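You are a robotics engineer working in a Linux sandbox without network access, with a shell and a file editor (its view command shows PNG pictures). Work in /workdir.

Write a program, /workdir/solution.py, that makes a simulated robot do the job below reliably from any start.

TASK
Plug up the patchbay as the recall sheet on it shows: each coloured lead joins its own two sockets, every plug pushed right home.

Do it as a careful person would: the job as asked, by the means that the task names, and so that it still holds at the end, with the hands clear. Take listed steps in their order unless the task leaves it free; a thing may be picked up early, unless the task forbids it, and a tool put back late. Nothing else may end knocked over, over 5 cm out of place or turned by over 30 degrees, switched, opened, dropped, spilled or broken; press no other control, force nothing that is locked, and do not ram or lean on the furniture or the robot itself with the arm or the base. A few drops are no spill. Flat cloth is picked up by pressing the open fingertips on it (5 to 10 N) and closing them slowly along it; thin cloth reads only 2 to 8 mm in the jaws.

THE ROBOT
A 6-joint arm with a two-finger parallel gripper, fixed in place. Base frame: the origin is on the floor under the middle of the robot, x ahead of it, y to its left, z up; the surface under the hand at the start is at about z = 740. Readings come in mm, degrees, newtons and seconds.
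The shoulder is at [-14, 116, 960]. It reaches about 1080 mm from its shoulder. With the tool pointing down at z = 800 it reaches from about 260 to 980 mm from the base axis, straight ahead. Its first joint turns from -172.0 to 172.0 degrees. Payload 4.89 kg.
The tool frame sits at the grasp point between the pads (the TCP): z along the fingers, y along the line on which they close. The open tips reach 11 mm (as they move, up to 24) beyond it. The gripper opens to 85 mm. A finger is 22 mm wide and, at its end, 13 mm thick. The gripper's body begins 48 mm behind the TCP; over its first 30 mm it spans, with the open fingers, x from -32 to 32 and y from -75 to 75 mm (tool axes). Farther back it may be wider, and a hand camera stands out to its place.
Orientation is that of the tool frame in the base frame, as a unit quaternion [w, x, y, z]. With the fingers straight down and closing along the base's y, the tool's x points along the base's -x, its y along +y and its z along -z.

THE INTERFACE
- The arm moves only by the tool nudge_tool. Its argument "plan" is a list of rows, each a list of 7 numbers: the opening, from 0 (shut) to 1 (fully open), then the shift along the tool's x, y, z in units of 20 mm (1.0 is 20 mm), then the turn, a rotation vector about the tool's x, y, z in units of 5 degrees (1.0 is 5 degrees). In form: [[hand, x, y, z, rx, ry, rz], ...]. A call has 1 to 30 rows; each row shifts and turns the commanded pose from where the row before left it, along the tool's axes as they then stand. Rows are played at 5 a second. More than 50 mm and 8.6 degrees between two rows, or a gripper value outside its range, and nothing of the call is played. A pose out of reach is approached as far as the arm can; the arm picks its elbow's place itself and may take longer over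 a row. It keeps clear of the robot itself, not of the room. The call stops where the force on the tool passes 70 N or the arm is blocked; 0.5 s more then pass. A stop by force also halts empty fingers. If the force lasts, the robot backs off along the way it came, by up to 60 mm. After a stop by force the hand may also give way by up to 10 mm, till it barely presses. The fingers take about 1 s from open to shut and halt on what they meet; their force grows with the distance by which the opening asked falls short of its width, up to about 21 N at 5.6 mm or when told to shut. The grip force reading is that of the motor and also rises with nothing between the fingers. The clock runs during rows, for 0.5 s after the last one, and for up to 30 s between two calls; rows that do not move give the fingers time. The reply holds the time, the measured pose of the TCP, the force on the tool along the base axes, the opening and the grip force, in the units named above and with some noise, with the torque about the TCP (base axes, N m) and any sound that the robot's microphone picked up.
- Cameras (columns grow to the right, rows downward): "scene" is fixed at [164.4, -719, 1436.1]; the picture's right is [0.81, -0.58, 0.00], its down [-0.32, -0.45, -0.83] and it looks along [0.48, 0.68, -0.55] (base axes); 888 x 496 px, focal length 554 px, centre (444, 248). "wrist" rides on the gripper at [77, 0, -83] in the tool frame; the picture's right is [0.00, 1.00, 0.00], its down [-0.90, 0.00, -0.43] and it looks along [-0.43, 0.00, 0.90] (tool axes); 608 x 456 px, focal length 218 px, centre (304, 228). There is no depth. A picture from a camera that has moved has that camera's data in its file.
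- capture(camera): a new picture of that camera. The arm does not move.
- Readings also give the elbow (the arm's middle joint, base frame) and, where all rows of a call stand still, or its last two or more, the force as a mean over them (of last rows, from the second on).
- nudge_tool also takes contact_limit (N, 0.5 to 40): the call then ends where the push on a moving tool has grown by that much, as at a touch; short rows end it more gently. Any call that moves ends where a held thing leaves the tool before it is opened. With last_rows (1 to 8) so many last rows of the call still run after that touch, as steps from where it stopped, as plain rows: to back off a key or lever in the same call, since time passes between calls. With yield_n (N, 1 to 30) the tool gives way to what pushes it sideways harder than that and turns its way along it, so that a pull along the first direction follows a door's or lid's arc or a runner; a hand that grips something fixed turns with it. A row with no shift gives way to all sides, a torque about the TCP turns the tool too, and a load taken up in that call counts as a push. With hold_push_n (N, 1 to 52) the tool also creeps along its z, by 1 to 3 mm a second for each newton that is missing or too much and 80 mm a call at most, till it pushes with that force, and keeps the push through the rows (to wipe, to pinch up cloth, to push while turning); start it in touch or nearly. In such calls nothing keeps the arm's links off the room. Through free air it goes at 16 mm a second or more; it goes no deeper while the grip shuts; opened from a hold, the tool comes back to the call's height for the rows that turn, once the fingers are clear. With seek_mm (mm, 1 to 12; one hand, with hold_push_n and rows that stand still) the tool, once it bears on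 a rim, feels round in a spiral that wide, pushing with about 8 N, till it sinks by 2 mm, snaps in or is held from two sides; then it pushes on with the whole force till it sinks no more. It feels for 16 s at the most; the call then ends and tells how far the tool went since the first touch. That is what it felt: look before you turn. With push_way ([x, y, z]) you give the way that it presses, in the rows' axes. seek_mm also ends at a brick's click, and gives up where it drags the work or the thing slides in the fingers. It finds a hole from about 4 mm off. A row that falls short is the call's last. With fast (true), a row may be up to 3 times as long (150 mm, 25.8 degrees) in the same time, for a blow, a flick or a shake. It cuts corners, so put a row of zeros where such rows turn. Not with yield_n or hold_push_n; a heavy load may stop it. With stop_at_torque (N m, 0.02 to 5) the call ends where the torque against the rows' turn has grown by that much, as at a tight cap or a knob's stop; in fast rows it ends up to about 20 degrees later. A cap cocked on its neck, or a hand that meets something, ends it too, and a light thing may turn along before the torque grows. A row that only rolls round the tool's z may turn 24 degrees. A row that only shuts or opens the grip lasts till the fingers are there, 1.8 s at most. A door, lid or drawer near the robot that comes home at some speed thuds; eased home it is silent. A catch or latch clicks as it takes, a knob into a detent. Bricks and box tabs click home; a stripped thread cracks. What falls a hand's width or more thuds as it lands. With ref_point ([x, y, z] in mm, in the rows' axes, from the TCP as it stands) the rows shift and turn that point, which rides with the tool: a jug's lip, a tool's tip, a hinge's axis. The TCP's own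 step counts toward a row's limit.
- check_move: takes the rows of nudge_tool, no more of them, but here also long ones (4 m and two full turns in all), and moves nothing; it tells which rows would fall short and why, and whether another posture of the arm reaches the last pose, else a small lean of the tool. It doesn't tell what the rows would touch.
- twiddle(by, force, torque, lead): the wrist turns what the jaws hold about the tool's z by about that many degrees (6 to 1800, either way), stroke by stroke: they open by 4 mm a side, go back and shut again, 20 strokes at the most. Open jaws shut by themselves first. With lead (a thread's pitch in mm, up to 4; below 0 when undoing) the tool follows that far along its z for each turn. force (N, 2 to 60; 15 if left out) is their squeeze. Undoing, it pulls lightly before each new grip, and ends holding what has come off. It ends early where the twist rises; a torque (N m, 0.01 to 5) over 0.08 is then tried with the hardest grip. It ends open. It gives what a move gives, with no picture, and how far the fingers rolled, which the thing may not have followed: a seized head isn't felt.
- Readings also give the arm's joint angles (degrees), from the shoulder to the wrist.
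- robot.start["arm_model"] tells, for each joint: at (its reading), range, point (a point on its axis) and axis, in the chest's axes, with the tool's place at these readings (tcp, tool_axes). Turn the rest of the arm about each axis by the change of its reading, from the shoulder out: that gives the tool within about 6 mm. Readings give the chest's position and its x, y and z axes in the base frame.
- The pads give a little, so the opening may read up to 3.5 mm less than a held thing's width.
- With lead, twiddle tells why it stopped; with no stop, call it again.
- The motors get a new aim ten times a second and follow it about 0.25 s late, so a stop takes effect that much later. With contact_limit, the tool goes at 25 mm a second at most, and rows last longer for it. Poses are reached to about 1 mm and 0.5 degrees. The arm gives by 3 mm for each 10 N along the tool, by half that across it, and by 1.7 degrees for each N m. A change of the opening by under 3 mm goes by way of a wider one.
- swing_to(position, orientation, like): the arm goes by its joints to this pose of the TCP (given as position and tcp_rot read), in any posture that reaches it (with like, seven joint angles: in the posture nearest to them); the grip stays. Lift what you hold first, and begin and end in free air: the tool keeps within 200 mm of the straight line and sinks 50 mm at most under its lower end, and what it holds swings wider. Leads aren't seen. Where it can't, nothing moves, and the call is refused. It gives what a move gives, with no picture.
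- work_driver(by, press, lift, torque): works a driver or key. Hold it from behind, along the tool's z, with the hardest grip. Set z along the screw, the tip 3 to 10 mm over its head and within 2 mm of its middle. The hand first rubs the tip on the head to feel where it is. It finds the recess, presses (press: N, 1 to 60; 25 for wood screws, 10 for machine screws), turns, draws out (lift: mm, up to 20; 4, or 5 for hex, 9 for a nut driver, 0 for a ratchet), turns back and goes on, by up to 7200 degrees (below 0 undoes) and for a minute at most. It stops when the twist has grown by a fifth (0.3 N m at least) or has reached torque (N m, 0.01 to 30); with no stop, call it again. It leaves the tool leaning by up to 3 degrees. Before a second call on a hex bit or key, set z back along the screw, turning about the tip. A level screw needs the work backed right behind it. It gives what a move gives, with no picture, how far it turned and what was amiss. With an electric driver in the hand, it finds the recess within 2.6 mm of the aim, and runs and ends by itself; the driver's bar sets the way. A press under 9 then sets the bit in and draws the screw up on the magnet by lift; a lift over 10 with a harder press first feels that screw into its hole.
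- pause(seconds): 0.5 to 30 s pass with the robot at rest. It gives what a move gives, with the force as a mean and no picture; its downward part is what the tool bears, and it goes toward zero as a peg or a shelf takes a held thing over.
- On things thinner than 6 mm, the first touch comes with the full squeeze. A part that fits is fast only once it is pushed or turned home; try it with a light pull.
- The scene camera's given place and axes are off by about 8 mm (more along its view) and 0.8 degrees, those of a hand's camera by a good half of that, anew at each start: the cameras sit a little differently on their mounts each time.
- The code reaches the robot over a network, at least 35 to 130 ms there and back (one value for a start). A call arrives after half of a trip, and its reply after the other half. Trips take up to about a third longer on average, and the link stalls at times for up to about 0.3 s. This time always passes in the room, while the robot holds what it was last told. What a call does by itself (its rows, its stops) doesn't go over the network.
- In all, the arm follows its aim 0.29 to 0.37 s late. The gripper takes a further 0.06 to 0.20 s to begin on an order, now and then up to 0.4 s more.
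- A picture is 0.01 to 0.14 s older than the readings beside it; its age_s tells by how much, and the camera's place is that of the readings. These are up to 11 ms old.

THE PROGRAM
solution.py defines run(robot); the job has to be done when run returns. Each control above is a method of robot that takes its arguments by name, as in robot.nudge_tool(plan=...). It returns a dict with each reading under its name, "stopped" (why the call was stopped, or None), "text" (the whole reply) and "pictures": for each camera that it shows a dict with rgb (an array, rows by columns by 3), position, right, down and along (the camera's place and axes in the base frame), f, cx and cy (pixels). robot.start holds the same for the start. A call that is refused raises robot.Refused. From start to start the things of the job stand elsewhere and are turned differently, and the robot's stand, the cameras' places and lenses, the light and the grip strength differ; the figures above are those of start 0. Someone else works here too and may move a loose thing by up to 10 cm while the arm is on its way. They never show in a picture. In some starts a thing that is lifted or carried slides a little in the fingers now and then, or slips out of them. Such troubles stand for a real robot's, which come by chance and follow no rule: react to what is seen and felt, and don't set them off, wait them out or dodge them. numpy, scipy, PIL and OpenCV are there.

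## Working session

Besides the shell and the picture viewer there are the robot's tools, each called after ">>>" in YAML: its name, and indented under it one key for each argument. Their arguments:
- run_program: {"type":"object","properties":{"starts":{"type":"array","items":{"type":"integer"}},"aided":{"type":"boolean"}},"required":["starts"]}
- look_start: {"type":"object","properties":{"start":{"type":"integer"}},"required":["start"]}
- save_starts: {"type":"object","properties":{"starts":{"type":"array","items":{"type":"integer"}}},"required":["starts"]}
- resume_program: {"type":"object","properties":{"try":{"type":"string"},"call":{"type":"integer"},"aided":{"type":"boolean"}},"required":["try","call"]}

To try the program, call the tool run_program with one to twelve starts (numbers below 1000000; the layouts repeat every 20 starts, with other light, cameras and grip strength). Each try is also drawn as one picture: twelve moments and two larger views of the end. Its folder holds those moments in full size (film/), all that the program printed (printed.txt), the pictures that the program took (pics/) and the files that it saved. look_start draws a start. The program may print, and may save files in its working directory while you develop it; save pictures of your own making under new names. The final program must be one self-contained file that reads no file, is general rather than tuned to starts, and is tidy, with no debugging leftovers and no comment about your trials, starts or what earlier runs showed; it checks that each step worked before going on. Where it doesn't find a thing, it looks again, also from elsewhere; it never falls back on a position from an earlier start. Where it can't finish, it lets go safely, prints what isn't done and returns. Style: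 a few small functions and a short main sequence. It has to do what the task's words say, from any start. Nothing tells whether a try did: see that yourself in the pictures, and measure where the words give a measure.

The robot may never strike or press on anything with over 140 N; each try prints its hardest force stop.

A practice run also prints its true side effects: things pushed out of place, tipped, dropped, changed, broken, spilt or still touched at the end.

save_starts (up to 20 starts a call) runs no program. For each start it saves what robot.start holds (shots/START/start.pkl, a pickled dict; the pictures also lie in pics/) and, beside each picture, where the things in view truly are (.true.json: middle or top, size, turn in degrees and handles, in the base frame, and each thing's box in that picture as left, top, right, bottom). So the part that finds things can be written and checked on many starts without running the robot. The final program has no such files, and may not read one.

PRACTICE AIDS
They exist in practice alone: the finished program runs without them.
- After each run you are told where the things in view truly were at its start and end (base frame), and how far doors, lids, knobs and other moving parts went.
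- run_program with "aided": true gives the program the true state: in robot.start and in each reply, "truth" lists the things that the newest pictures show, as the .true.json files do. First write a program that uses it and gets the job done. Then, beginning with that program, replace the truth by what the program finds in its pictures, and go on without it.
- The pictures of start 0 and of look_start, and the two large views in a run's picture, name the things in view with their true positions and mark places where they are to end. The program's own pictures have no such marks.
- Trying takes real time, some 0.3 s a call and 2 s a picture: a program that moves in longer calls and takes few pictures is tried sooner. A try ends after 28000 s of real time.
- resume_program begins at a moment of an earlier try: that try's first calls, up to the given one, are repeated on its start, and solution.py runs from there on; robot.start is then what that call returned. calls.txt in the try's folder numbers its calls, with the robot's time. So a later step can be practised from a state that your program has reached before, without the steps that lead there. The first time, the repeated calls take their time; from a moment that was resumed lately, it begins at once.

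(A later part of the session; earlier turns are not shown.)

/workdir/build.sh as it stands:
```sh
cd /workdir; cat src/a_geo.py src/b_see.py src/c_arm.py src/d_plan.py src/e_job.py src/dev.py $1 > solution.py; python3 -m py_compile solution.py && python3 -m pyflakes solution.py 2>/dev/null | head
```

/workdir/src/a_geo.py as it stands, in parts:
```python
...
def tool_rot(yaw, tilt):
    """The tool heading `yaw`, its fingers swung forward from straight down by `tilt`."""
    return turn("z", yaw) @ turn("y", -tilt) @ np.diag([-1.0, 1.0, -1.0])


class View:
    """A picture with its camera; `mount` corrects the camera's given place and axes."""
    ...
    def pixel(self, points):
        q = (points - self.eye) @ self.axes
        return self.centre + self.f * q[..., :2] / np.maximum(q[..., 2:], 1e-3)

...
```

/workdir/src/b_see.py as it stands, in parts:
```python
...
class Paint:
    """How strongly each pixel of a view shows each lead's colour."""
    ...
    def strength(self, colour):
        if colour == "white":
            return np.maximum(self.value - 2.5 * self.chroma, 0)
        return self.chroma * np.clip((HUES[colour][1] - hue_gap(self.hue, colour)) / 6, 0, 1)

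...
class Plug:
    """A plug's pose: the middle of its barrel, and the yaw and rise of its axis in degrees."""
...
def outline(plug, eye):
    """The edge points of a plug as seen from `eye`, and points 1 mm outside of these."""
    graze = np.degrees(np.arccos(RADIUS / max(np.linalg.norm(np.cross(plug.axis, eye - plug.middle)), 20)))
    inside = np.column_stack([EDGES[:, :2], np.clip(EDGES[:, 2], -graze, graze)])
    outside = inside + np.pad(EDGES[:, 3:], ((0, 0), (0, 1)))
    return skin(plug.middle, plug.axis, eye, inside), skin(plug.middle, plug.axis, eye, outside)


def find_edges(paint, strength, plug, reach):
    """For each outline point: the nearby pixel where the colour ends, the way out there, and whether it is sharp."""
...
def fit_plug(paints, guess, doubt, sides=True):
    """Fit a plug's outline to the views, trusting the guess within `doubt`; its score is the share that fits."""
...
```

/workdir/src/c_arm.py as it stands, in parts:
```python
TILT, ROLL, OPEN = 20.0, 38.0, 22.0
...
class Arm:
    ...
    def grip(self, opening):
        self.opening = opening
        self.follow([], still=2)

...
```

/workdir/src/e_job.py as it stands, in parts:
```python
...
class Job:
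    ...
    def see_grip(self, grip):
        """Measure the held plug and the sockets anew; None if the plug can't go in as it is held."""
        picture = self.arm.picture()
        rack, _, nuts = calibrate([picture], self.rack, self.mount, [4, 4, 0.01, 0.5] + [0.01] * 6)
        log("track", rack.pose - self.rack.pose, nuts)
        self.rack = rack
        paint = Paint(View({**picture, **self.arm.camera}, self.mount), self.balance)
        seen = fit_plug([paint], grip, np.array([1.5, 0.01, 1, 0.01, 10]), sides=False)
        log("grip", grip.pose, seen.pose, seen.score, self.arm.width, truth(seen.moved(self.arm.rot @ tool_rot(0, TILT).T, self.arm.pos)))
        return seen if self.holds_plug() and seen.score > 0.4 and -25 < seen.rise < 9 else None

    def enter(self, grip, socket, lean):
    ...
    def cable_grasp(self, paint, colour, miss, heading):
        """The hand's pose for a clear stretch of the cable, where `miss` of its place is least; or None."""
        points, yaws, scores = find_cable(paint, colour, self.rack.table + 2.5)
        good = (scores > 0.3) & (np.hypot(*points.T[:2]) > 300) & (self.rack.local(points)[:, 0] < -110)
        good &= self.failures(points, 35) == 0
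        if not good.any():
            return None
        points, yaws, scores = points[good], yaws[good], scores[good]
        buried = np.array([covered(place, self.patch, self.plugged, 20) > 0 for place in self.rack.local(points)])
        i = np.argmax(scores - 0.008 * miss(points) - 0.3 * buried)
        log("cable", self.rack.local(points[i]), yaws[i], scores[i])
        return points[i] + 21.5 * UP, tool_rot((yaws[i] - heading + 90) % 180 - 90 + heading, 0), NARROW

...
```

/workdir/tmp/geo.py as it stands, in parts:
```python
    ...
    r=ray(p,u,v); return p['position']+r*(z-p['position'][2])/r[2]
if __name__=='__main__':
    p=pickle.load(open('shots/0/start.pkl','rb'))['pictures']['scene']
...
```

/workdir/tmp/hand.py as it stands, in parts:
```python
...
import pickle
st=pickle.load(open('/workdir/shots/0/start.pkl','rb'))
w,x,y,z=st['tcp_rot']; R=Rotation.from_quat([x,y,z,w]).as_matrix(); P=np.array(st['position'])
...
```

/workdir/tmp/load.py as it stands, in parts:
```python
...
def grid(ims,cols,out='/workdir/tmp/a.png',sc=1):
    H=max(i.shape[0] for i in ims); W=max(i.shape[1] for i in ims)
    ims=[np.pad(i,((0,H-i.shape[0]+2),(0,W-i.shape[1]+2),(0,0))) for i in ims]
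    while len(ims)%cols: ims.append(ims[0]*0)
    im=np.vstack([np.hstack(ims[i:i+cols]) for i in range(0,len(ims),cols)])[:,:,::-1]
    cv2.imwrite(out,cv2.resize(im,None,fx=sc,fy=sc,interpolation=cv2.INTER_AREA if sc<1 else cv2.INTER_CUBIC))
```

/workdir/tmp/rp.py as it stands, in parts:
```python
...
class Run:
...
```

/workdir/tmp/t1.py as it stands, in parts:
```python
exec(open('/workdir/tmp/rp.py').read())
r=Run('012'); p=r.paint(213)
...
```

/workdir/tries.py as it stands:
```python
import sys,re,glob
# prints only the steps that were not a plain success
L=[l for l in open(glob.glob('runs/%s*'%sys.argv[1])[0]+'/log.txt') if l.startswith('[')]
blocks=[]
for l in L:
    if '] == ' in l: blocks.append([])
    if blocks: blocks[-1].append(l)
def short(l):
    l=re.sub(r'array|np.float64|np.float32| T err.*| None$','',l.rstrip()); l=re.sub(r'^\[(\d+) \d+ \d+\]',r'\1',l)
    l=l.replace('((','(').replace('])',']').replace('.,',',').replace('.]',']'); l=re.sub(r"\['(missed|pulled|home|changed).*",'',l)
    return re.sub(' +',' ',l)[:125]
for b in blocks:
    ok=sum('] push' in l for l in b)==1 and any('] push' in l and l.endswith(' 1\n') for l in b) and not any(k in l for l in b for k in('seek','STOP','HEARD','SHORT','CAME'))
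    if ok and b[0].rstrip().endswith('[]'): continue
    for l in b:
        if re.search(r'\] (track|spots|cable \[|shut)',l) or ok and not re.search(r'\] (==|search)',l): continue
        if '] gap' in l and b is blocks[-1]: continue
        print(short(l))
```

>>> run_program:
  starts: [73,83]

```text
start 73: the program ran to its end; ended at 874 s after 425 calls; force stops 0; side effects: none; picture: runs/016_start73/film.png
truly, at the start (base frame, mm): green patch lead middle [569.0, 418.0, 743.0]; green jack plug middle [702.0, 388.0, 747.0], turned -129.0 degrees; green jack plug middle [686.0, 343.0, 747.0], turned -129.0 degrees; red patch lead middle [545.0, 208.0, 743.0]; red jack plug middle [677.0, 276.0, 747.0], turned -71.0 degrees; red jack plug middle [676.0, 229.0, 747.0], turned -71.0 degrees; white patch lead middle [388.0, 97.0, 743.0]; white jack plug middle [516.0, 130.0, 747.0], turned -86.0 degrees; white jack plug middle [536.0, 87.0, 747.0], turned -86.0 degrees; yellow patch lead middle [382.0, 31.0, 743.0]; yellow jack plug middle [530.0, 40.0, 747.0], turned -95.0 degrees; yellow jack plug middle [511.0, -3.0, 747.0], turned -95.0 degrees; blue patch lead middle [424.0, -72.0, 743.0]; blue jack plug middle [555.0, -52.0, 747.0], turned -91.0 degrees; blue jack plug middle [571.0, -96.0, 747.0], turned -91.0 degrees; pink patch lead middle [396.0, -213.0, 743.0]
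truly, at the end (base frame, mm): green patch lead middle [557.0, 90.0, 805.0]; green jack plug middle [687.0, 77.0, 852.0], turned -100.0 degrees; green jack plug middle [691.0, 102.0, 802.0], turned -99.0 degrees; red patch lead middle [560.0, 91.0, 790.0]; red jack plug middle [695.0, 128.0, 852.0], turned -100.0 degrees; red jack plug middle [674.0, 0.0, 802.0], turned -99.0 degrees; white patch lead middle [552.0, 49.0, 796.0]; white jack plug middle [678.0, 25.0, 852.0], turned -100.0 degrees; white jack plug middle [682.0, 51.0, 802.0], turned -99.0 degrees; yellow patch lead middle [545.0, -20.0, 802.0]; yellow jack plug middle [657.0, -103.0, 802.0], turned -100.0 degrees; yellow jack plug middle [670.0, -26.0, 852.0], turned -100.0 degrees; blue patch lead middle [522.0, -121.0, 799.0]; blue jack plug middle [639.0, -205.0, 802.0], turned 80.0 degrees; blue jack plug middle [661.0, -77.0, 852.0], turned 80.0 degrees; pink patch lead middle [529.0, -85.0, 793.0]
plugged 16 tries {12: ['pulled', 'pulled', 'missed', 'pulled', 'home'], 14: ['pulled', 'home']}
Every lead is plugged as the sheet shows.

start 83: the program ran to its end; ended at 859 s after 420 calls; force stops 0; side effects: none; picture: runs/016_start83/film.png
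truly, at the start (base frame, mm): green patch lead middle [506.0, 226.0, 743.0]; green jack plug middle [635.0, 198.0, 747.0], turned -112.0 degrees; green jack plug middle [634.0, 151.0, 747.0], turned -112.0 degrees; red patch lead middle [407.0, 41.0, 743.0]; red jack plug middle [552.0, 71.0, 747.0], turned -87.0 degrees; red jack plug middle [539.0, 26.0, 747.0], turned -87.0 degrees; white patch lead middle [449.0, -36.0, 743.0]; white jack plug middle [582.0, -37.0, 747.0], turned -100.0 degrees; white jack plug middle [589.0, -83.0, 747.0], turned -100.0 degrees; yellow patch lead middle [392.0, -223.0, 743.0]; yellow jack plug middle [516.0, -139.0, 747.0], turned -63.0 degrees; yellow jack plug middle [513.0, -175.0, 747.0], turned -58.0 degrees; blue patch lead middle [445.0, -324.0, 747.0]; blue jack plug middle [568.0, -278.0, 747.0], turned 115.0 degrees; blue jack plug middle [585.0, -317.0, 749.0], turned 85.0 degrees; pink patch lead middle [412.0, -338.0, 743.0]
truly, at the end (base frame, mm): green patch lead middle [526.0, -63.0, 812.0]; green jack plug middle [660.0, -71.0, 852.0], turned -90.0 degrees; green jack plug middle [660.0, -45.0, 802.0], turned -90.0 degrees; red patch lead middle [532.0, -79.0, 790.0]; red jack plug middle [660.0, -19.0, 852.0], turned -90.0 degrees; red jack plug middle [660.0, -149.0, 802.0], turned -90.0 degrees; white patch lead middle [526.0, -114.0, 810.0]; white jack plug middle [660.0, -123.0, 852.0], turned -90.0 degrees; white jack plug middle [660.0, -97.0, 802.0], turned -90.0 degrees; yellow patch lead middle [529.0, -211.0, 791.0]; yellow jack plug middle [660.0, -175.0, 852.0], turned -90.0 degrees; yellow jack plug middle [659.0, -253.0, 802.0], turned -90.0 degrees; blue patch lead middle [539.0,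 -277.0, 805.0]; blue jack plug middle [659.0, -227.0, 852.0], turned 90.0 degrees; blue jack plug middle [659.0, -357.0, 802.0], turned 90.0 degrees; pink patch lead middle [536.0, -242.0, 789.0]
plugged 16 tries {14: ['missed', 'pulled', 'home'], 15: ['missed', 'missed', 'pulled', 'home']}
Every lead is plugged as the sheet shows.
```

```bash
cd /workdir; python3 tries.py 016_start73 | grep -v fit; echo; python3 tries.py 016_start83 | grep -v fit; grep gap runs/016_start73/log.txt | tail -30 | awk '{printf "%s:%s(%s) ", $5,$6,$7}'; echo;  grep gap runs/016_start83/log.txt | tail -30 | awk '{printf "%s:%s(%s) ", $5,$6,$7}'
```

```text
16 == white 9 0.00 []
20 search (-182, 144) [([-195, 164, 7], 4, 0.93, (8.0)), ([-168, 125, 7], 4, 0.87, (13.0))]
24 down [ 1.2 0.6 -1.1] [0.2 0.8 0.6] 18.00
31 grip [ 3. -0. -20.2 0. 0. ] [ 4.8 -0. -19.7 -0. 6. ] 0.80 14.10
36 enter [-27.7 -0.3 -1.5] [-0.3 -0.2 -0.1]
37 seek [-25.5 -0.7 -0.5] [-9.1 2.3 1.4]
39 grip [ 4.8 -0. -19.7 -0. 6. ] [ 5.1 -0. -20. 0. -6.5] 0.73 14.10
44 enter [-26.8 -0.8 0. ] [-1.4 0.7 0.6]
45 STOP stopped in row 3: it sank and bears again, or is held from two sides; the c
45 seek [-16.1 0.1 2.6] [-1.5 -0.8 -1.5]
46 push [2.5 0.3 0.4] [-10.4 1.7 0.6] 1
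49 == white 2 0.00 []
51 search (-220, 307) [([-239, 289, 7], 76, 0.8, (18.0))]
55 down [-0.8 2. -2.5] [ 1. -1.1 -0.4] 18.00
60 grip [ 4. -0. -18.1 -0. -0. ] [ 5. -0. -17.8 0. 4.7] 0.80 13.50
64 enter [-29.5 0.2 -0.4] [ 0.1 0. -1.1]
65 STOP stopped in row 3: it sank and bears again, or is held from two sides; the c
65 seek [-16.7 0.3 3.1] [-1.2 -0.5 -0.7]
66 push [0.3 0.4 2. ] [-0.3 0.1 0.1] 1
167 == yellow 12 0.00 []
171 search (-174, 58) [([-167, 79, 7], -4, 0.95, (389.0)), ([-179, 34, 7], -4, 0.86, (367.0))]
176 SHORT [317.2 59.6 818.8] [318.9 59. 785.6] {} [ 0.1 -0.1 0.6]
177 SHORT [318.6 60.5 817.1] [318.9 59. 761.1] {'contact_limit': 4} [ 0.4 -0.3 0.1]
177 down [-0.3 1.5 53.5] [ 0.4 -0.3 0.1] 18.00
178 cable shut 0.10 [-367.6 65.9 77.5]
178 pulled [-367.6 65.9 77.5] 0.10 [-1.1 0.3 0.2]
180 == yellow 12 0.00 
184 search (-179, 34) [([-166, 80, 7], -4, 0.98, (373.0)), ([-180, 34, 7], -4, 0.9, (342.0))]
189 SHORT [317. 12.7 828.2] [319.5 12.4 785.6] {} [-0.3 0.3 0.2]
190 SHORT [317. 12.7 828.3] [319.2 12.4 769. ] {'contact_limit': 4} [0.9 0.6 0. ]
190 down [-2.5 0.3 64.7] [0.9 0.6 0. ] 18.00
191 cable shut 0.10 [-361.2 18.5 88.6]
191 pulled [-361.2 18.5 88.6] 0.10 [-0.8 0. -0.3]
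193 == yellow 12 0.00 
197 search (-180, 34) [([-167, 81, 7], -4, 0.96, (376.0)), ([-179, 34, 7], -4, 0.88, (342.0))]
201 down [-1.7 2.2 2.8] [0.3 1. 1.9] 18.00
203 == yellow 12 0.00 
207 search (-179, 34) [([-180, 34, 7], -4, 0.97, (642.0)), ([-167, 80, 7], -4, 0.93, (360.0))]
213 down [1.2 1.5 0.8] [ 0. -1.6 -0.1] 18.00
214 cable shut 4.20 [-308.5 22.4 25. ]
217 pulled [-299.7 326.5 45.6] 4.20 [ 0.4 0.6 -1.7]
219 == yellow 12 0.00 
223 search (-100, 292) [([-112, 313, 7], -28, 0.87, (13.0))]
299 == blue 14 0.00 []
303 search (-117, -27) [([-106, -47, 7], 4, 0.92, (328.0)), ([-129, -8, 7], -4, 0.77, (386.0))]
309 down [2. 2.2 0.6] [ 0.5 0.5 -0.6] 18.00
310 cable shut 4.20 [-315.2 -31.9 24.7]
313 pulled [-299.5 323.9 45.6] 4.20 [ 0.1 0.1 -0.1]
315 == blue 14 0.00 
319 search (-100, 292) [([-84, 329, 7], -12, 0.96, (7.0)), ([-118, 271, 7], -28, 0.95, (7.0))]

250 == blue 14 0.00 []
254 search (-101, -86) [([-147, -128, 7], 44, 0.81, (64.0)), ([-178, -154, 7], -140, 0.72, (72.0))]
258 down [ 0.4 -0.4 13.3] [0.1 0. 0.8] 18.00
260 == blue 14 0.00 
264 search (-147, -128) [([-146, -129, 7], 44, 0.82, (328.0))]
270 down [-0.6 0.7 0.6] [-0.9 0.1 0.3] 18.00
271 cable shut 3.50 [-248.5 -306.6 24.7]
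275 pulled [-299. 326.7 46.8] 3.50 [ 0.6 -0.4 -0.7]
277 == blue 14 0.00 
281 search (-100, 292) [([-80, 289, 7], -20, 0.96, (6.0))]
339 == orange 15 38.00 []
343 search (-151, -238) [([-160, -242, 7], 4, 0.91, (77.0)), ([-139, -259, 7], 12, 0.75, (69.0))]
347 down [ 1.8 -1.6 10.8] [0.9 0.9 1. ] 18.00
349 == orange 15 38.00 
353 search (-139, -259) [([-160, -242, 7], 4, 0.95, (77.0)), ([-139, -258, 7], 12, 0.85, (356.0))]
357 down [-0.5 0.4 6.1] [-0.9 -1. 0.2] 18.00
359 == orange 15 38.00 
363 search (-160, -242) [([-159, -241, 7], 4, 0.9, (380.0)), ([-140, -258, 7], 12, 0.75, (370.0))]
369 down [0.1 0. 0.6] [0.3 0.1 0.1] 18.00
370 cable shut 4.30 [-326.1 -293.8 24.8]
373 pulled [-298.8 -325.3 46. ] 4.30 [ 0.3 1.1 -0.9]
375 == orange 15 38.00 
379 search (-100, -292) [([-105, -294, 7], 20, 0.98, (2.0)), ([-153, -206, 7], 44, 0.94, (15.0))]
12:1.08(0.20) 5:0.06(0.67) 13:0.44(1.00) 14:0.23(1.00) 7:0.52(1.00) 15:0.27(0.73) 6:0.82(0.80) 2:0.49(1.00) 10:1.62(0.87) 11:-0.26(0.67) 12:0.48(0.80) 3:0.79(0.87) 5:0.35(0.87) 13:0.54(0.47) 4:0.53(1.00) 9:0.43(1.00) 2:0.56(1.00) 8:0.12(0.73) 1:0.80(1.00) 10:0.33(0.87) 0:0.15(0.73) 3:0.95(0.80) 
12:0.91(0.40) 5:-0.78(0.67) 13:-0.29(0.93) 14:-0.40(1.00) 7:-0.16(1.00) 15:-0.48(0.73) 6:0.06(0.93) 2:-0.32(1.00) 10:-0.23(0.93) 12:-0.34(1.00) 11:-0.95(0.67) 5:-0.28(0.87) 3:-0.10(1.00) 13:0.43(0.40) 4:-0.50(1.00) 9:0.24(1.00) 2:0.37(1.00) 8:0.17(1.00) 1:0.72(1.00) 10:-0.16(0.60) 0:0.30(0.73) 3:0.81(0.87) 
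```

View /workdir/runs/016_start73/film.png

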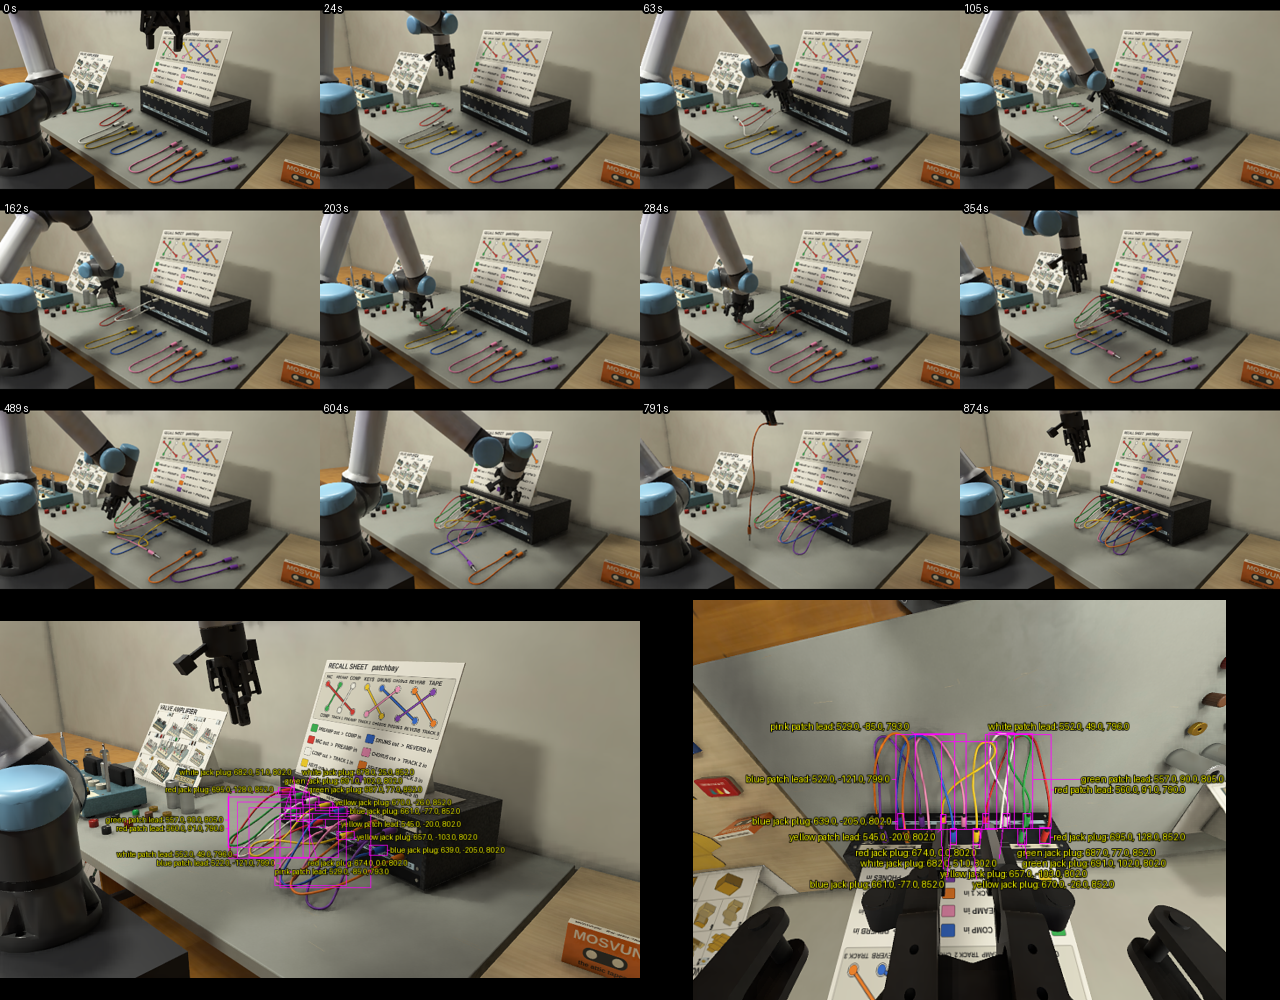

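```bash
cd /workdir && cat tmp/rp.py; grep -E "\] (==|grip|enter|push)" runs/016_start73/log.txt | awk '/==/{c=$5} /grip/{print c, $0}' | cut -c1-110; grep -E "\] (==|grip|enter|push)" runs/016_start83/log.txt | awk '/==/{c=$5} /grip/{print c, $0}' | cut -c1-110
```

```text
# replay helpers
import pickle,glob,sys,time,json,re
for f in ('a_geo','b_see','c_arm','d_plan','e_job'): exec(open('/workdir/src/%s.py'%f).read())
np.set_printoptions(precision=2,suppress=True,linewidth=180)
log=lambda *a:None
PATCH=dict(green=(8,1),red=(10,0),white=(9,2),yellow=(12,3),blue=(14,4),pink=(11,5),orange=(15,6),purple=(13,7))
class Run:
    def __init__(s,n):
        s.dir=glob.glob('/workdir/runs/%s*'%n)[0]
        caps=[int(l.split()[0]) for l in open(s.dir+'/calls.txt') if 'capture' in l]
        pics=[p for p in sorted(glob.glob(s.dir+'/pics/*.png'),key=lambda p:int(p.split('/')[-1].split('_')[0])) if not p.split('/')[-1].startswith('000')]
        s.pics=dict(zip(caps,pics)); s.lines=open(s.dir+'/log.txt').read().split('\n')
        l=[l for l in s.lines if '] rack ' in l][0]; n0=int(l[1:].split()[0])
        a,b=[np.array(x.split(),float) for x in re.findall(r'\[([^\]]*)\]',l)[1:3]]
        s.rack,s.mount=Rack(a),b
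        s.balance=read_sheet(View(s.pic(n0+2),b),s.rack)[1]
    def pic(s,n):
        f=s.pics[max(c for c in s.pics if c<=n)]; j=json.load(open(f[:-4]+'.json'))
        return {**{k:np.array(v) if isinstance(v,list) else v for k,v in j.items()},'rgb':cv2.imread(f)[:,:,::-1].copy()}
    def paint(s,n): return Paint(View(s.pic(n),s.mount),s.balance)
    def job(s,n):
        j=Job.__new__(Job); j.rack,j.mount,j.balance,j.patch,j.plugged,j.missed=s.rack,s.mount,s.balance,PATCH,{},[]
        cur=None
        for l in s.lines:
            if not l.startswith('[') or int(l[1:].split()[0])>n: continue
            m=re.search(r'== (\w+) (\d+)',l)
            if m: cur=m.group(1),int(m.group(2))
            if '] push' in l and l.endswith(' 1'): j.plugged[cur[1]]=cur[0]
        return j
def grid(ims,cols,out='/workdir/tmp/a.png',sc=1):
    ims=[np.repeat(np.uint8(np.clip(i,0,1)*255)[...,None],3,2) if i.ndim==2 else i for i in ims]
    H=max(i.shape[0] for i in ims); W=max(i.shape[1] for i in ims)
    ims=[np.pad(i,((0,H-i.shape[0]+2),(0,W-i.shape[1]+2),(0,0))) for i in ims]
    while len(ims)%cols: ims.append(ims[0]*0)
    im=np.vstack([np.hstack(ims[i:i+cols]) for i in range(0,len(ims),cols)])[:,:,::-1]
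    cv2.imwrite(out,cv2.resize(im,None,fx=sc,fy=sc,interpolation=cv2.INTER_AREA if sc<1 else cv2.INTER_CUBIC))
white [31 58 67] grip [  3.   -0.  -20.2   0.    0. ] [  4.8  -0.  -19.7  -0.    6. ] 0.80 14.10 None
white [39 84 111] grip [  4.8  -0.  -19.7  -0.    6. ] [  5.1  -0.  -20.    0.   -6.5] 0.73 14.10 None
white [60 128 170] grip [  4.   -0.  -18.1  -0.   -0. ] [  5.   -0.  -17.8   0.    4.7] 0.80 13.50 None
green [83 177 239] grip [  3.9   0.  -19.4   0.    0.1] [  4.1  -0.  -19.6   0.    2.1] 1.00 13.80 None
green [100 211 292] grip [  6.2   0.  -19.7  -0.    0. ] [  5.6   0.  -19.7  -0.   -2.6] 1.00 13.60 None
red [120 253 351] grip [  5.2  -0.  -19.3  -0.   -0.3] [  5.2  -0.  -19.7   0.   -1. ] 1.00 14.10 None
red [139 290 415] grip [  3.   -0.  -19.9   0.    0. ] [  3.8   0.  -19.8  -0.    1.8] 0.93 14.00 None
pink [161 334 473] grip [  5.6   0.  -20.2  -0.    0.1] [  5.5   0.  -20.8  -0.   -1.4] 1.00 14.50 None
yellow [234 467 654] grip [  6.8  -0.  -20.8  -0.    0.1] [  7.3   0.  -20.6  -0.    1.2] 1.00 14.20 None
yellow [251 508 748] grip [  5.4   0.  -19.1   0.    0. ] [  5.4   0.  -19.4  -0.    0.6] 1.00 13.80 None
pink [270 544 816] grip [  4.3   0.  -18.6   0.   -0.3] [  3.8   0.  -19.5  -0.   -3.1] 1.00 13.40 None
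purple [291 588 889] grip [  4.6  -0.  -20.6   0.   -0.1] [  4.5   0.  -20.7  -0.   -0.8] 0.87 13.80 None
blue [330 669 1032] grip [  4.7   0.  -20.7   0.    0.2] [  4.8  -0.  -20.7   0.    0.8] 1.00 14.00 None
blue [349 712 1138] grip [  5.1   0.  -19.4   0.   -0.1] [  4.8   0.  -19.6  -0.    1.1] 1.00 13.90 None
purple [369 751 1230] grip [  3.7   0.  -19.2   0.   -0. ] [  3.1   0.  -19.6  -0.   -0.1] 0.87 14.10 None
orange [392 798 1309] grip [  6.5  -0.  -19.4   0.   -0.2] [  7.    0.  -19.5  -0.    0.3] 1.00 13.80 None
orange [412 844 1413] grip [  5.5  -0.  -20.5   0.    0.2] [  5.5   0.  -20.6  -0.    0.8] 1.00 14.00 None
white [31 58 68] grip [  3.8   0.  -19.6   0.   -0. ] [  3.5  -0.  -19.6   0.    0.2] 0.80 13.90 None
white [51 96 117] grip [  3.7   0.  -19.4  -0.   -0.2] [  3.8  -0.  -19.3   0.    1.4] 0.73 13.20 None
green [74 141 174] grip [  5.3  -0.  -21.6   0.    0. ] [  6.3  -0.  -20.9   0.    3.4] 0.93 13.90 None
green [94 179 229] grip [  3.7  -0.  -19.5  -0.    0. ] [  3.   -0.  -19.9   0.   -0.2] 0.87 13.70 None
red [114 221 288] grip [  4.4  -0.  -20.2  -0.   -0. ] [  4.4  -0.  -20.2   0.    0.6] 1.00 14.30 None
red [133 258 351] grip [  5.   -0.  -19.3  -0.   -0.2] [  4.9  -0.  -19.6   0.    0.9] 0.93 13.90 None
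yellow [157 307 429] grip [  5.3   0.  -18.9   0.    0.2] [  5.2  -0.  -19.4   0.    1.6] 0.93 13.90 None
pink [180 354 497] grip [  5.2   0.  -20.    0.   -0.1] [  5.4  -0.  -20.2   0.   -2.1] 0.80 13.90 None
pink [203 405 579] grip [  4.6  -0.  -19.2   0.    0.2] [  4.8  -0.  -19.3   0.    3.9] 1.00 14.00 None
yellow [222 447 658] grip [  6.2   0.  -18.7  -0.    0.2] [  5.9  -0.  -19.3   0.    1.8] 0.87 13.50 None
purple [244 493 732] grip [  4.4   0.  -20.8   0.   -0.4] [  4.2  -0.  -20.8   0.   -0.6] 0.93 13.90 None
blue [293 596 915] grip [  4.4  -0.  -21.2   0.    0.1] [  4.8  -0.  -21.1   0.    1.5] 0.87 14.00 None
blue [313 635 998] grip [  5.3  -0.  -19.5   0.    0.4] [  4.7  -0.  -20.2   0.    1.4] 1.00 13.90 None
purple [331 676 1094] grip [  6.3   0.  -18.3   0.    0.3] [  5.9  -0.  -18.6   0.    2. ] 1.00 14.00 None
orange [390 786 1273] grip [  3.9   0.  -18.8  -0.   -0.2] [  3.8  -0.  -19.2   0.    0.3] 1.00 14.00 None
orange [407 828 1367] grip [  5.5   0.  -19.4  -0.    0.2] [  5.5  -0.  -19.7   0.    2.1] 0.93 14.40 None
```

```bash
cd /workdir && cat > tmp/t8.py <<'E'
exec(open('/workdir/tmp/rp.py').read())
def hand_paint(r,n):
    pic=r.pic(n)
    # camera in the level frame at the TCP (constant, from the tool-frame data)
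    st=r.pics[min(r.pics)]
    return pic
import pickle
def cam(r):
    j=json.load(open(sorted(glob.glob(r.dir+'/pics/000_wrist.json'))[0]))
    return j
def show(r,n,colour,guess,c):
    pic=r.pic(n)
    paint=Paint(View({**pic,**c},r.mount),r.balance)
    seen=fit_plug([paint],Plug(colour,guess),np.array([1.5,.01,1,.01,10]),sides=False)
    at,way,sharp=find_edges(paint,paint.strength(colour),seen,1.5)
    px=paint.view.pixel(outline(seen,paint.view.eye)[0])
    cx,cy=paint.view.pixel(seen.middle).astype(int); S=8
    x0,y0=cx-22,cy-50
    out=[]
    for im in (pic['rgb'],np.repeat(np.uint8(np.clip(paint.strength(colour),0,255))[...,None],3,2)):
        im=cv2.resize(im[y0:y0+85,x0:x0+44],None,fx=S,fy=S,interpolation=cv2.INTER_CUBIC)
        if out:
          for p,q,s in zip(px,at,sharp):
            cv2.circle(im,tuple(((p-[x0,y0]+.5)*S).astype(int)),2,(255,0,0),-1)
            if s: cv2.circle(im,tuple(((q-[x0,y0]+.5)*S).astype(int)),2,(0,255,0),-1)
        out.append(im)
    print(n,seen.pose,seen.score)
    return out
def camera(r):
    st=pickle.load(open('/workdir/shots/0/start.pkl','rb')) if False else None
    j=json.load(open(r.dir+'/pics/000_wrist.json')); return j
if __name__=='__main__':
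    r=Run('016_start73')
    print(sorted(glob.glob(r.dir+'/pics/*'))[:6]); print(open(r.pics[31][:-4]+'.json').read())
E
python3 tmp/t8.py; ls runs/016_start73; head -40 runs/016_start73/calls.txt | cut -c1-150
```

```text
['/workdir/runs/016_start73/pics/000_scene.json', '/workdir/runs/016_start73/pics/000_scene.png', '/workdir/runs/016_start73/pics/000_wrist.json', '/workdir/runs/016_start73/pics/000_wrist.png', '/workdir/runs/016_start73/pics/002_wrist.json', '/workdir/runs/016_start73/pics/002_wrist.png']
{"position": [520.1, 78.1, 876.1], "right": [0.1683, 0.9857, 0.0028], "down": [0.6909, -0.1201, 0.7129], "along": [0.703, -0.1181, -0.7012], "f": 218.2, "cx": 304.0, "cy": 228.0, "age_s": 0.094}
calls.txt
film
film.png
log.txt
pics
printed.txt
solution.py
1 2.5 s nudge_tool
2 2.7 s capture
3 6.8 s nudge_tool
4 6.9 s capture
5 9.1 s nudge_tool
6 9.2 s capture
7 12.1 s nudge_tool
8 12.3 s capture
9 14.6 s nudge_tool
10 14.7 s capture
11 17.9 s nudge_tool
12 18.0 s capture
13 20.8 s nudge_tool
14 20.9 s capture
15 23.9 s nudge_tool
16 24.1 s capture
17 29.8 s nudge_tool
18 30.0 s capture
19 31.4 s nudge_tool
20 31.5 s capture
21 35.0 s nudge_tool
22 35.1 s capture
23 37.1 s nudge_tool
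24 40.4 s nudge_tool
25 41.3 s nudge_tool
26 42.9 s nudge_tool
27 45.0 s nudge_tool
28 51.0 s nudge_tool
29 55.3 s nudge_tool
30 57.5 s nudge_tool
31 57.6 s capture
32 59.3 s nudge_tool
33 60.5 s nudge_tool
34 61.6 s nudge_tool
35 62.8 s nudge_tool
36 65.2 s nudge_tool
37 82.5 s nudge_tool
38 84.1 s nudge_tool
39 84.2 s capture
40 86.1 s nudge_tool
```

```bash
cd /workdir && cat >> tmp/t8.py <<'E'
    j=json.load(open(r.dir+'/pics/000_wrist.json')); L=tool_rot(0,TILT)@tool_rot(0,0).T
    c={k:L@np.array(j[k]) for k in('right','down','along')}; c['position']=tool_rot(0,TILT)@[77,0,-83]
    print(j)
    ims=show(r,31,'white',[3,0,-20.2,0,0],c)+show(r,60,'white',[4,0,-18.1,0,0],c)
    r2=Run('016_start83')
    ims+=show(r2,31,'white',[3.8,0,-19.6,0,0],c)+show(r,120,'red',[5.2,0,-19.3,0,0],c)
    grid(ims,4,sc=0.9)
E
python3 tmp/t8.py | tail -5
```

```text
{'position': [259.0, -311.9, 1226.6], 'right': [-0.001, 1.0, -0.0014], 'down': [0.9029, 0.0015, 0.43], 'along': [0.43, -0.0008, -0.9029], 'f': 218.2, 'cx': 304.0, 'cy': 228.0, 'age_s': 0.103}
31 [  4.75   0.   -19.73  -0.     6.33] 0.7333333333333333
60 [  4.95   0.   -17.78  -0.     4.77] 0.8
31 [  3.86  -0.   -19.51   0.     0.26] 0.8666666666666667
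120 [  5.05   0.   -19.65  -0.    -1.06] 1.0
```

View /workdir/tmp/a.png

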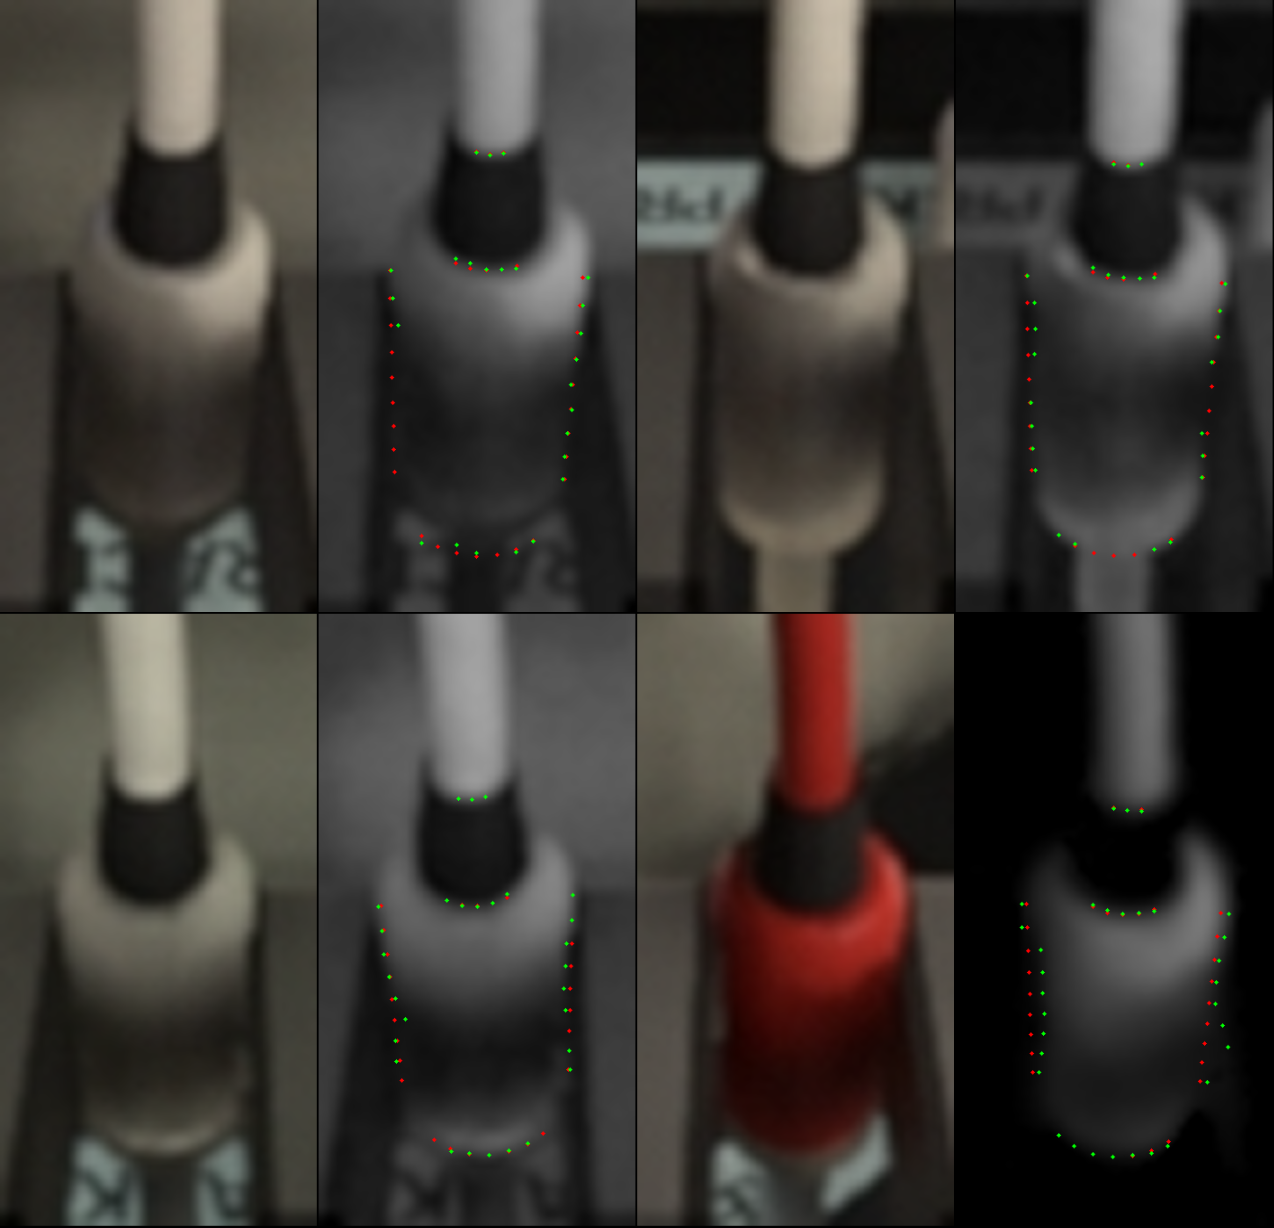

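```bash
cd /workdir && python3 - <<'E'
p='src/e_job.py'; s=open(p).read()
s=s.replace('''        seen = fit_plug([paint], grip, np.array([1.5, 0.01, 1, 0.01, 10]), sides=False)
''','''        seen = fit_plug([paint], grip, np.array([1.5, 0.01, 1, 0.01, 10]), sides=False)
        if grip.colour == "white" and seen.rise > grip.rise + 2:  # its shaded front is easily seen too far forward
            seen = fit_plug([paint], grip, np.array([1.5, 0.01, 1, 0.01, 0.01]), sides=False)
''')
s=s.replace("np.hypot(*points.T[:2]) > 300","np.hypot(*points.T[:2]) > 345")
open(p,'w').write(s)
E
cat >> tmp/t8.py <<'E'
    for rr,n,g in ((r,31,[3,0,-20.2,0,0]),(r,60,[4,0,-18.1,0,0])):
        paint=Paint(View({**rr.pic(n),**c},rr.mount),rr.balance)
        s=fit_plug([paint],Plug('white',g),np.array([1.5,.01,1,.01,.01]),sides=False); print(s.pose,s.score)
E
python3 tmp/t8.py | tail -2; sh build.sh
```

```text
[  1.97   0.   -19.85  -0.     0.  ] 0.7333333333333333
[ -4.31  -0.   -12.37   0.     0.  ] 0.7333333333333333
```

>>> run_program:
  starts: [68,70,57,59]

```text
start 68: the program ran to its end; ended at 739 s after 370 calls; force stops 0; side effects: none; picture: runs/017_start68/film.png
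truly, at the start (base frame, mm): green patch lead middle [668.0, 276.0, 743.0]; green jack plug middle [777.0, 351.0, 747.0], turned -65.0 degrees; green jack plug middle [810.0, 318.0, 747.0], turned -65.0 degrees; red patch lead middle [602.0, 132.0, 744.0]; red jack plug middle [733.0, 201.0, 747.0], turned -70.0 degrees; red jack plug middle [732.0, 160.0, 747.0], turned -69.0 degrees; white patch lead middle [618.0, 102.0, 746.0]; white jack plug middle [747.0, 91.0, 747.0], turned -104.0 degrees; white jack plug middle [759.0, 57.0, 747.0], turned -101.0 degrees; yellow patch lead middle [594.0, 27.0, 743.0]; yellow jack plug middle [741.0, 10.0, 747.0], turned -105.0 degrees; yellow jack plug middle [714.0, -29.0, 747.0], turned -105.0 degrees; blue patch lead middle [585.0, -110.0, 743.0]; blue jack plug middle [714.0, -79.0, 747.0], turned -86.0 degrees; blue jack plug middle [733.0, -121.0, 747.0], turned -86.0 degrees; pink patch lead middle [585.0, -153.0, 747.0]
truly, at the end (base frame, mm): green patch lead middle [732.0, 116.0, 801.0]; green jack plug middle [860.0, 85.0, 852.0], turned -96.0 degrees; green jack plug middle [862.0, 110.0, 802.0], turned -95.0 degrees; red patch lead middle [732.0, 96.0, 816.0]; red jack plug middle [852.0, 7.0, 802.0], turned -96.0 degrees; red jack plug middle [865.0, 136.0, 852.0], turned 83.0 degrees; white patch lead middle [725.0, 66.0, 809.0]; white jack plug middle [855.0, 33.0, 852.0], turned -96.0 degrees; white jack plug middle [857.0, 59.0, 802.0], turned -95.0 degrees; yellow patch lead middle [718.0, -41.0, 789.0]; yellow jack plug middle [850.0, -19.0, 852.0], turned -96.0 degrees; yellow jack plug middle [842.0, -97.0, 802.0], turned -96.0 degrees; blue patch lead middle [721.0, -107.0, 807.0]; blue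 jack plug middle [845.0, -71.0, 852.0], turned 85.0 degrees; blue jack plug middle [832.0, -200.0, 802.0], turned 84.0 degrees; pink patch lead middle [717.0, -94.0, 806.0]
plugged 16 tries {14: ['pulled', 'home'], 15: ['missed', 'home']}
Every lead is plugged as the sheet shows.

start 70: the program ran to its end; ended at 816 s after 399 calls; force stops 0; side effects: none; picture: runs/017_start70/film.png
truly, at the start (base frame, mm): green patch lead middle [577.0, 304.0, 743.0]; green jack plug middle [710.0, 302.0, 747.0], turned -101.0 degrees; green jack plug middle [717.0, 256.0, 747.0], turned -101.0 degrees; red patch lead middle [544.0, 140.0, 745.0]; red jack plug middle [686.0, 188.0, 747.0], turned -78.0 degrees; red jack plug middle [675.0, 145.0, 747.0], turned -78.0 degrees; white patch lead middle [488.0, 89.0, 745.0]; white jack plug middle [619.0, 99.0, 747.0], turned -93.0 degrees; white jack plug middle [634.0, 57.0, 747.0], turned -95.0 degrees; yellow patch lead middle [541.0, -30.0, 743.0]; yellow jack plug middle [683.0, 16.0, 747.0], turned -80.0 degrees; yellow jack plug middle [674.0, -30.0, 747.0], turned -80.0 degrees; blue patch lead middle [510.0, -126.0, 743.0]; blue jack plug middle [644.0, -96.0, 747.0], turned -84.0 degrees; blue jack plug middle [654.0, -138.0, 747.0], turned -86.0 degrees; pink patch lead middle [516.0, -202.0, 743.0]
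truly, at the end (base frame, mm): green patch lead middle [608.0, 38.0, 802.0]; green jack plug middle [741.0, 32.0, 852.0], turned -85.0 degrees; green jack plug middle [738.0, 57.0, 802.0], turned -84.0 degrees; red patch lead middle [610.0, 8.0, 802.0]; red jack plug middle [736.0, 83.0, 852.0], turned -85.0 degrees; red jack plug middle [748.0, -46.0, 802.0], turned -85.0 degrees; white patch lead middle [615.0, -19.0, 797.0]; white jack plug middle [746.0, -20.0, 852.0], turned -85.0 degrees; white jack plug middle [743.0, 6.0, 802.0], turned -84.0 degrees; yellow patch lead middle [629.0, -97.0, 802.0]; yellow jack plug middle [758.0, -149.0, 802.0], turned -85.0 degrees; yellow jack plug middle [750.0, -72.0, 852.0], turned -84.0 degrees; blue patch lead middle [631.0, -187.0, 797.0]; blue jack plug middle [755.0, -124.0, 852.0], turned -85.0 degrees; blue jack plug middle [767.0, -253.0, 802.0], turned -85.0 degrees; pink patch lead middle [630.0, -164.0, 791.0]
plugged 16 tries {12: ['pulled', 'home'], 14: ['pulled', 'home'], 15: ['pulled', 'home']}
Every lead is plugged as the sheet shows.

start 57: the program ran to its end; ended at 990 s after 480 calls; force stops 0; side effects: none; picture: runs/017_start57/film.png
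truly, at the start (base frame, mm): green patch lead middle [467.0, 178.0, 745.0]; green jack plug middle [595.0, 144.0, 747.0], turned -115.0 degrees; green jack plug middle [591.0, 96.0, 747.0], turned -117.0 degrees; red patch lead middle [563.0, 116.0, 743.0]; red jack plug middle [710.0, 94.0, 747.0], turned -107.0 degrees; red jack plug middle [682.0, 56.0, 747.0], turned -107.0 degrees; white patch lead middle [491.0, -29.0, 743.0]; white jack plug middle [623.0, -38.0, 747.0], turned -104.0 degrees; white jack plug middle [629.0, -84.0, 747.0], turned -104.0 degrees; yellow patch lead middle [519.0, -116.0, 743.0]; yellow jack plug middle [663.0, -154.0, 747.0], turned -113.0 degrees; yellow jack plug middle [631.0, -189.0, 747.0], turned -113.0 degrees; blue patch lead middle [444.0, -276.0, 743.0]; blue jack plug middle [573.0, -243.0, 747.0], turned -86.0 degrees; blue jack plug middle [592.0, -286.0, 747.0], turned -86.0 degrees; pink patch lead middle [484.0, -335.0, 743.0]
truly, at the end (base frame, mm): green patch lead middle [611.0, -64.0, 798.0]; green jack plug middle [741.0, -78.0, 852.0], turned -91.0 degrees; green jack plug middle [742.0, -52.0, 802.0], turned -90.0 degrees; red patch lead middle [610.0, -86.0, 799.0]; red jack plug middle [742.0, -26.0, 852.0], turned -90.0 degrees; red jack plug middle [741.0, -156.0, 802.0], turned -90.0 degrees; white patch lead middle [607.0, -122.0, 811.0]; white jack plug middle [741.0, -130.0, 852.0], turned -91.0 degrees; white jack plug middle [741.0, -104.0, 802.0], turned -90.0 degrees; yellow patch lead middle [615.0, -220.0, 798.0]; yellow jack plug middle [741.0, -182.0, 852.0], turned 90.0 degrees; yellow jack plug middle [740.0, -260.0, 802.0], turned 89.0 degrees; blue patch lead middle [620.0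, -295.0, 798.0]; blue jack plug middle [739.0, -364.0, 802.0], turned -91.0 degrees; blue jack plug middle [740.0, -234.0, 852.0], turned -90.0 degrees; pink patch lead middle [616.0, -263.0, 788.0]
plugged 16 tries {3: ['missed', 'pulled', 'home'], 8: ['missed', 'missed', 'pulled', 'home'], 12: ['pulled', 'missed', 'missed', 'pulled', 'home'], 14: ['pulled', 'home']}
Every lead is plugged as the sheet shows.

start 59: the program ran to its end; ended at 746 s after 361 calls; force stops 0; side effects: none; picture: runs/017_start59/film.png
truly, at the start (base frame, mm): green patch lead middle [563.0, 271.0, 745.0]; green jack plug middle [689.0, 311.0, 747.0], turned -85.0 degrees; green jack plug middle [713.0, 267.0, 747.0], turned -82.0 degrees; red patch lead middle [517.0, 258.0, 746.0]; red jack plug middle [659.0, 211.0, 747.0], turned -121.0 degrees; red jack plug middle [620.0, 172.0, 747.0], turned -121.0 degrees; white patch lead middle [452.0, 145.0, 745.0]; white jack plug middle [582.0, 145.0, 749.0], turned 96.0 degrees; white jack plug middle [593.0, 113.0, 747.0], turned 73.0 degrees; yellow patch lead middle [532.0, 41.0, 743.0]; yellow jack plug middle [675.0, 3.0, 747.0], turned -109.0 degrees; yellow jack plug middle [642.0, -32.0, 747.0], turned -114.0 degrees; blue patch lead middle [527.0, -138.0, 743.0]; blue jack plug middle [654.0, -100.0, 747.0], turned -84.0 degrees; blue jack plug middle [675.0, -142.0, 747.0], turned -84.0 degrees; pink patch lead middle [415.0, -198.0, 743.0]
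truly, at the end (base frame, mm): green patch lead middle [599.0, 91.0, 789.0]; green jack plug middle [727.0, 111.0, 802.0], turned -89.0 degrees; green jack plug middle [727.0, 85.0, 852.0], turned -89.0 degrees; red patch lead middle [599.0, 75.0, 792.0]; red jack plug middle [727.0, 137.0, 852.0], turned -89.0 degrees; red jack plug middle [729.0, 7.0, 802.0], turned -89.0 degrees; white patch lead middle [595.0, 30.0, 805.0]; white jack plug middle [728.0, 33.0, 852.0], turned -89.0 degrees; white jack plug middle [728.0, 59.0, 802.0], turned 91.0 degrees; yellow patch lead middle [601.0, -56.0, 788.0]; yellow jack plug middle [729.0, -19.0, 852.0], turned -89.0 degrees; yellow jack plug middle [730.0, -97.0, 802.0], turned -89.0 degrees; blue patch lead middle [617.0, -125.0, 798.0]; blue jack plug middle [732.0, -201.0, 802.0], turned 91.0 degrees; blue jack plug middle [730.0, -72.0, 852.0], turned 91.0 degrees; pink patch lead middle [605.0, -86.0, 794.0]
plugged 16 tries {14: ['pulled', 'home']}
Every lead is plugged as the sheet shows.
```

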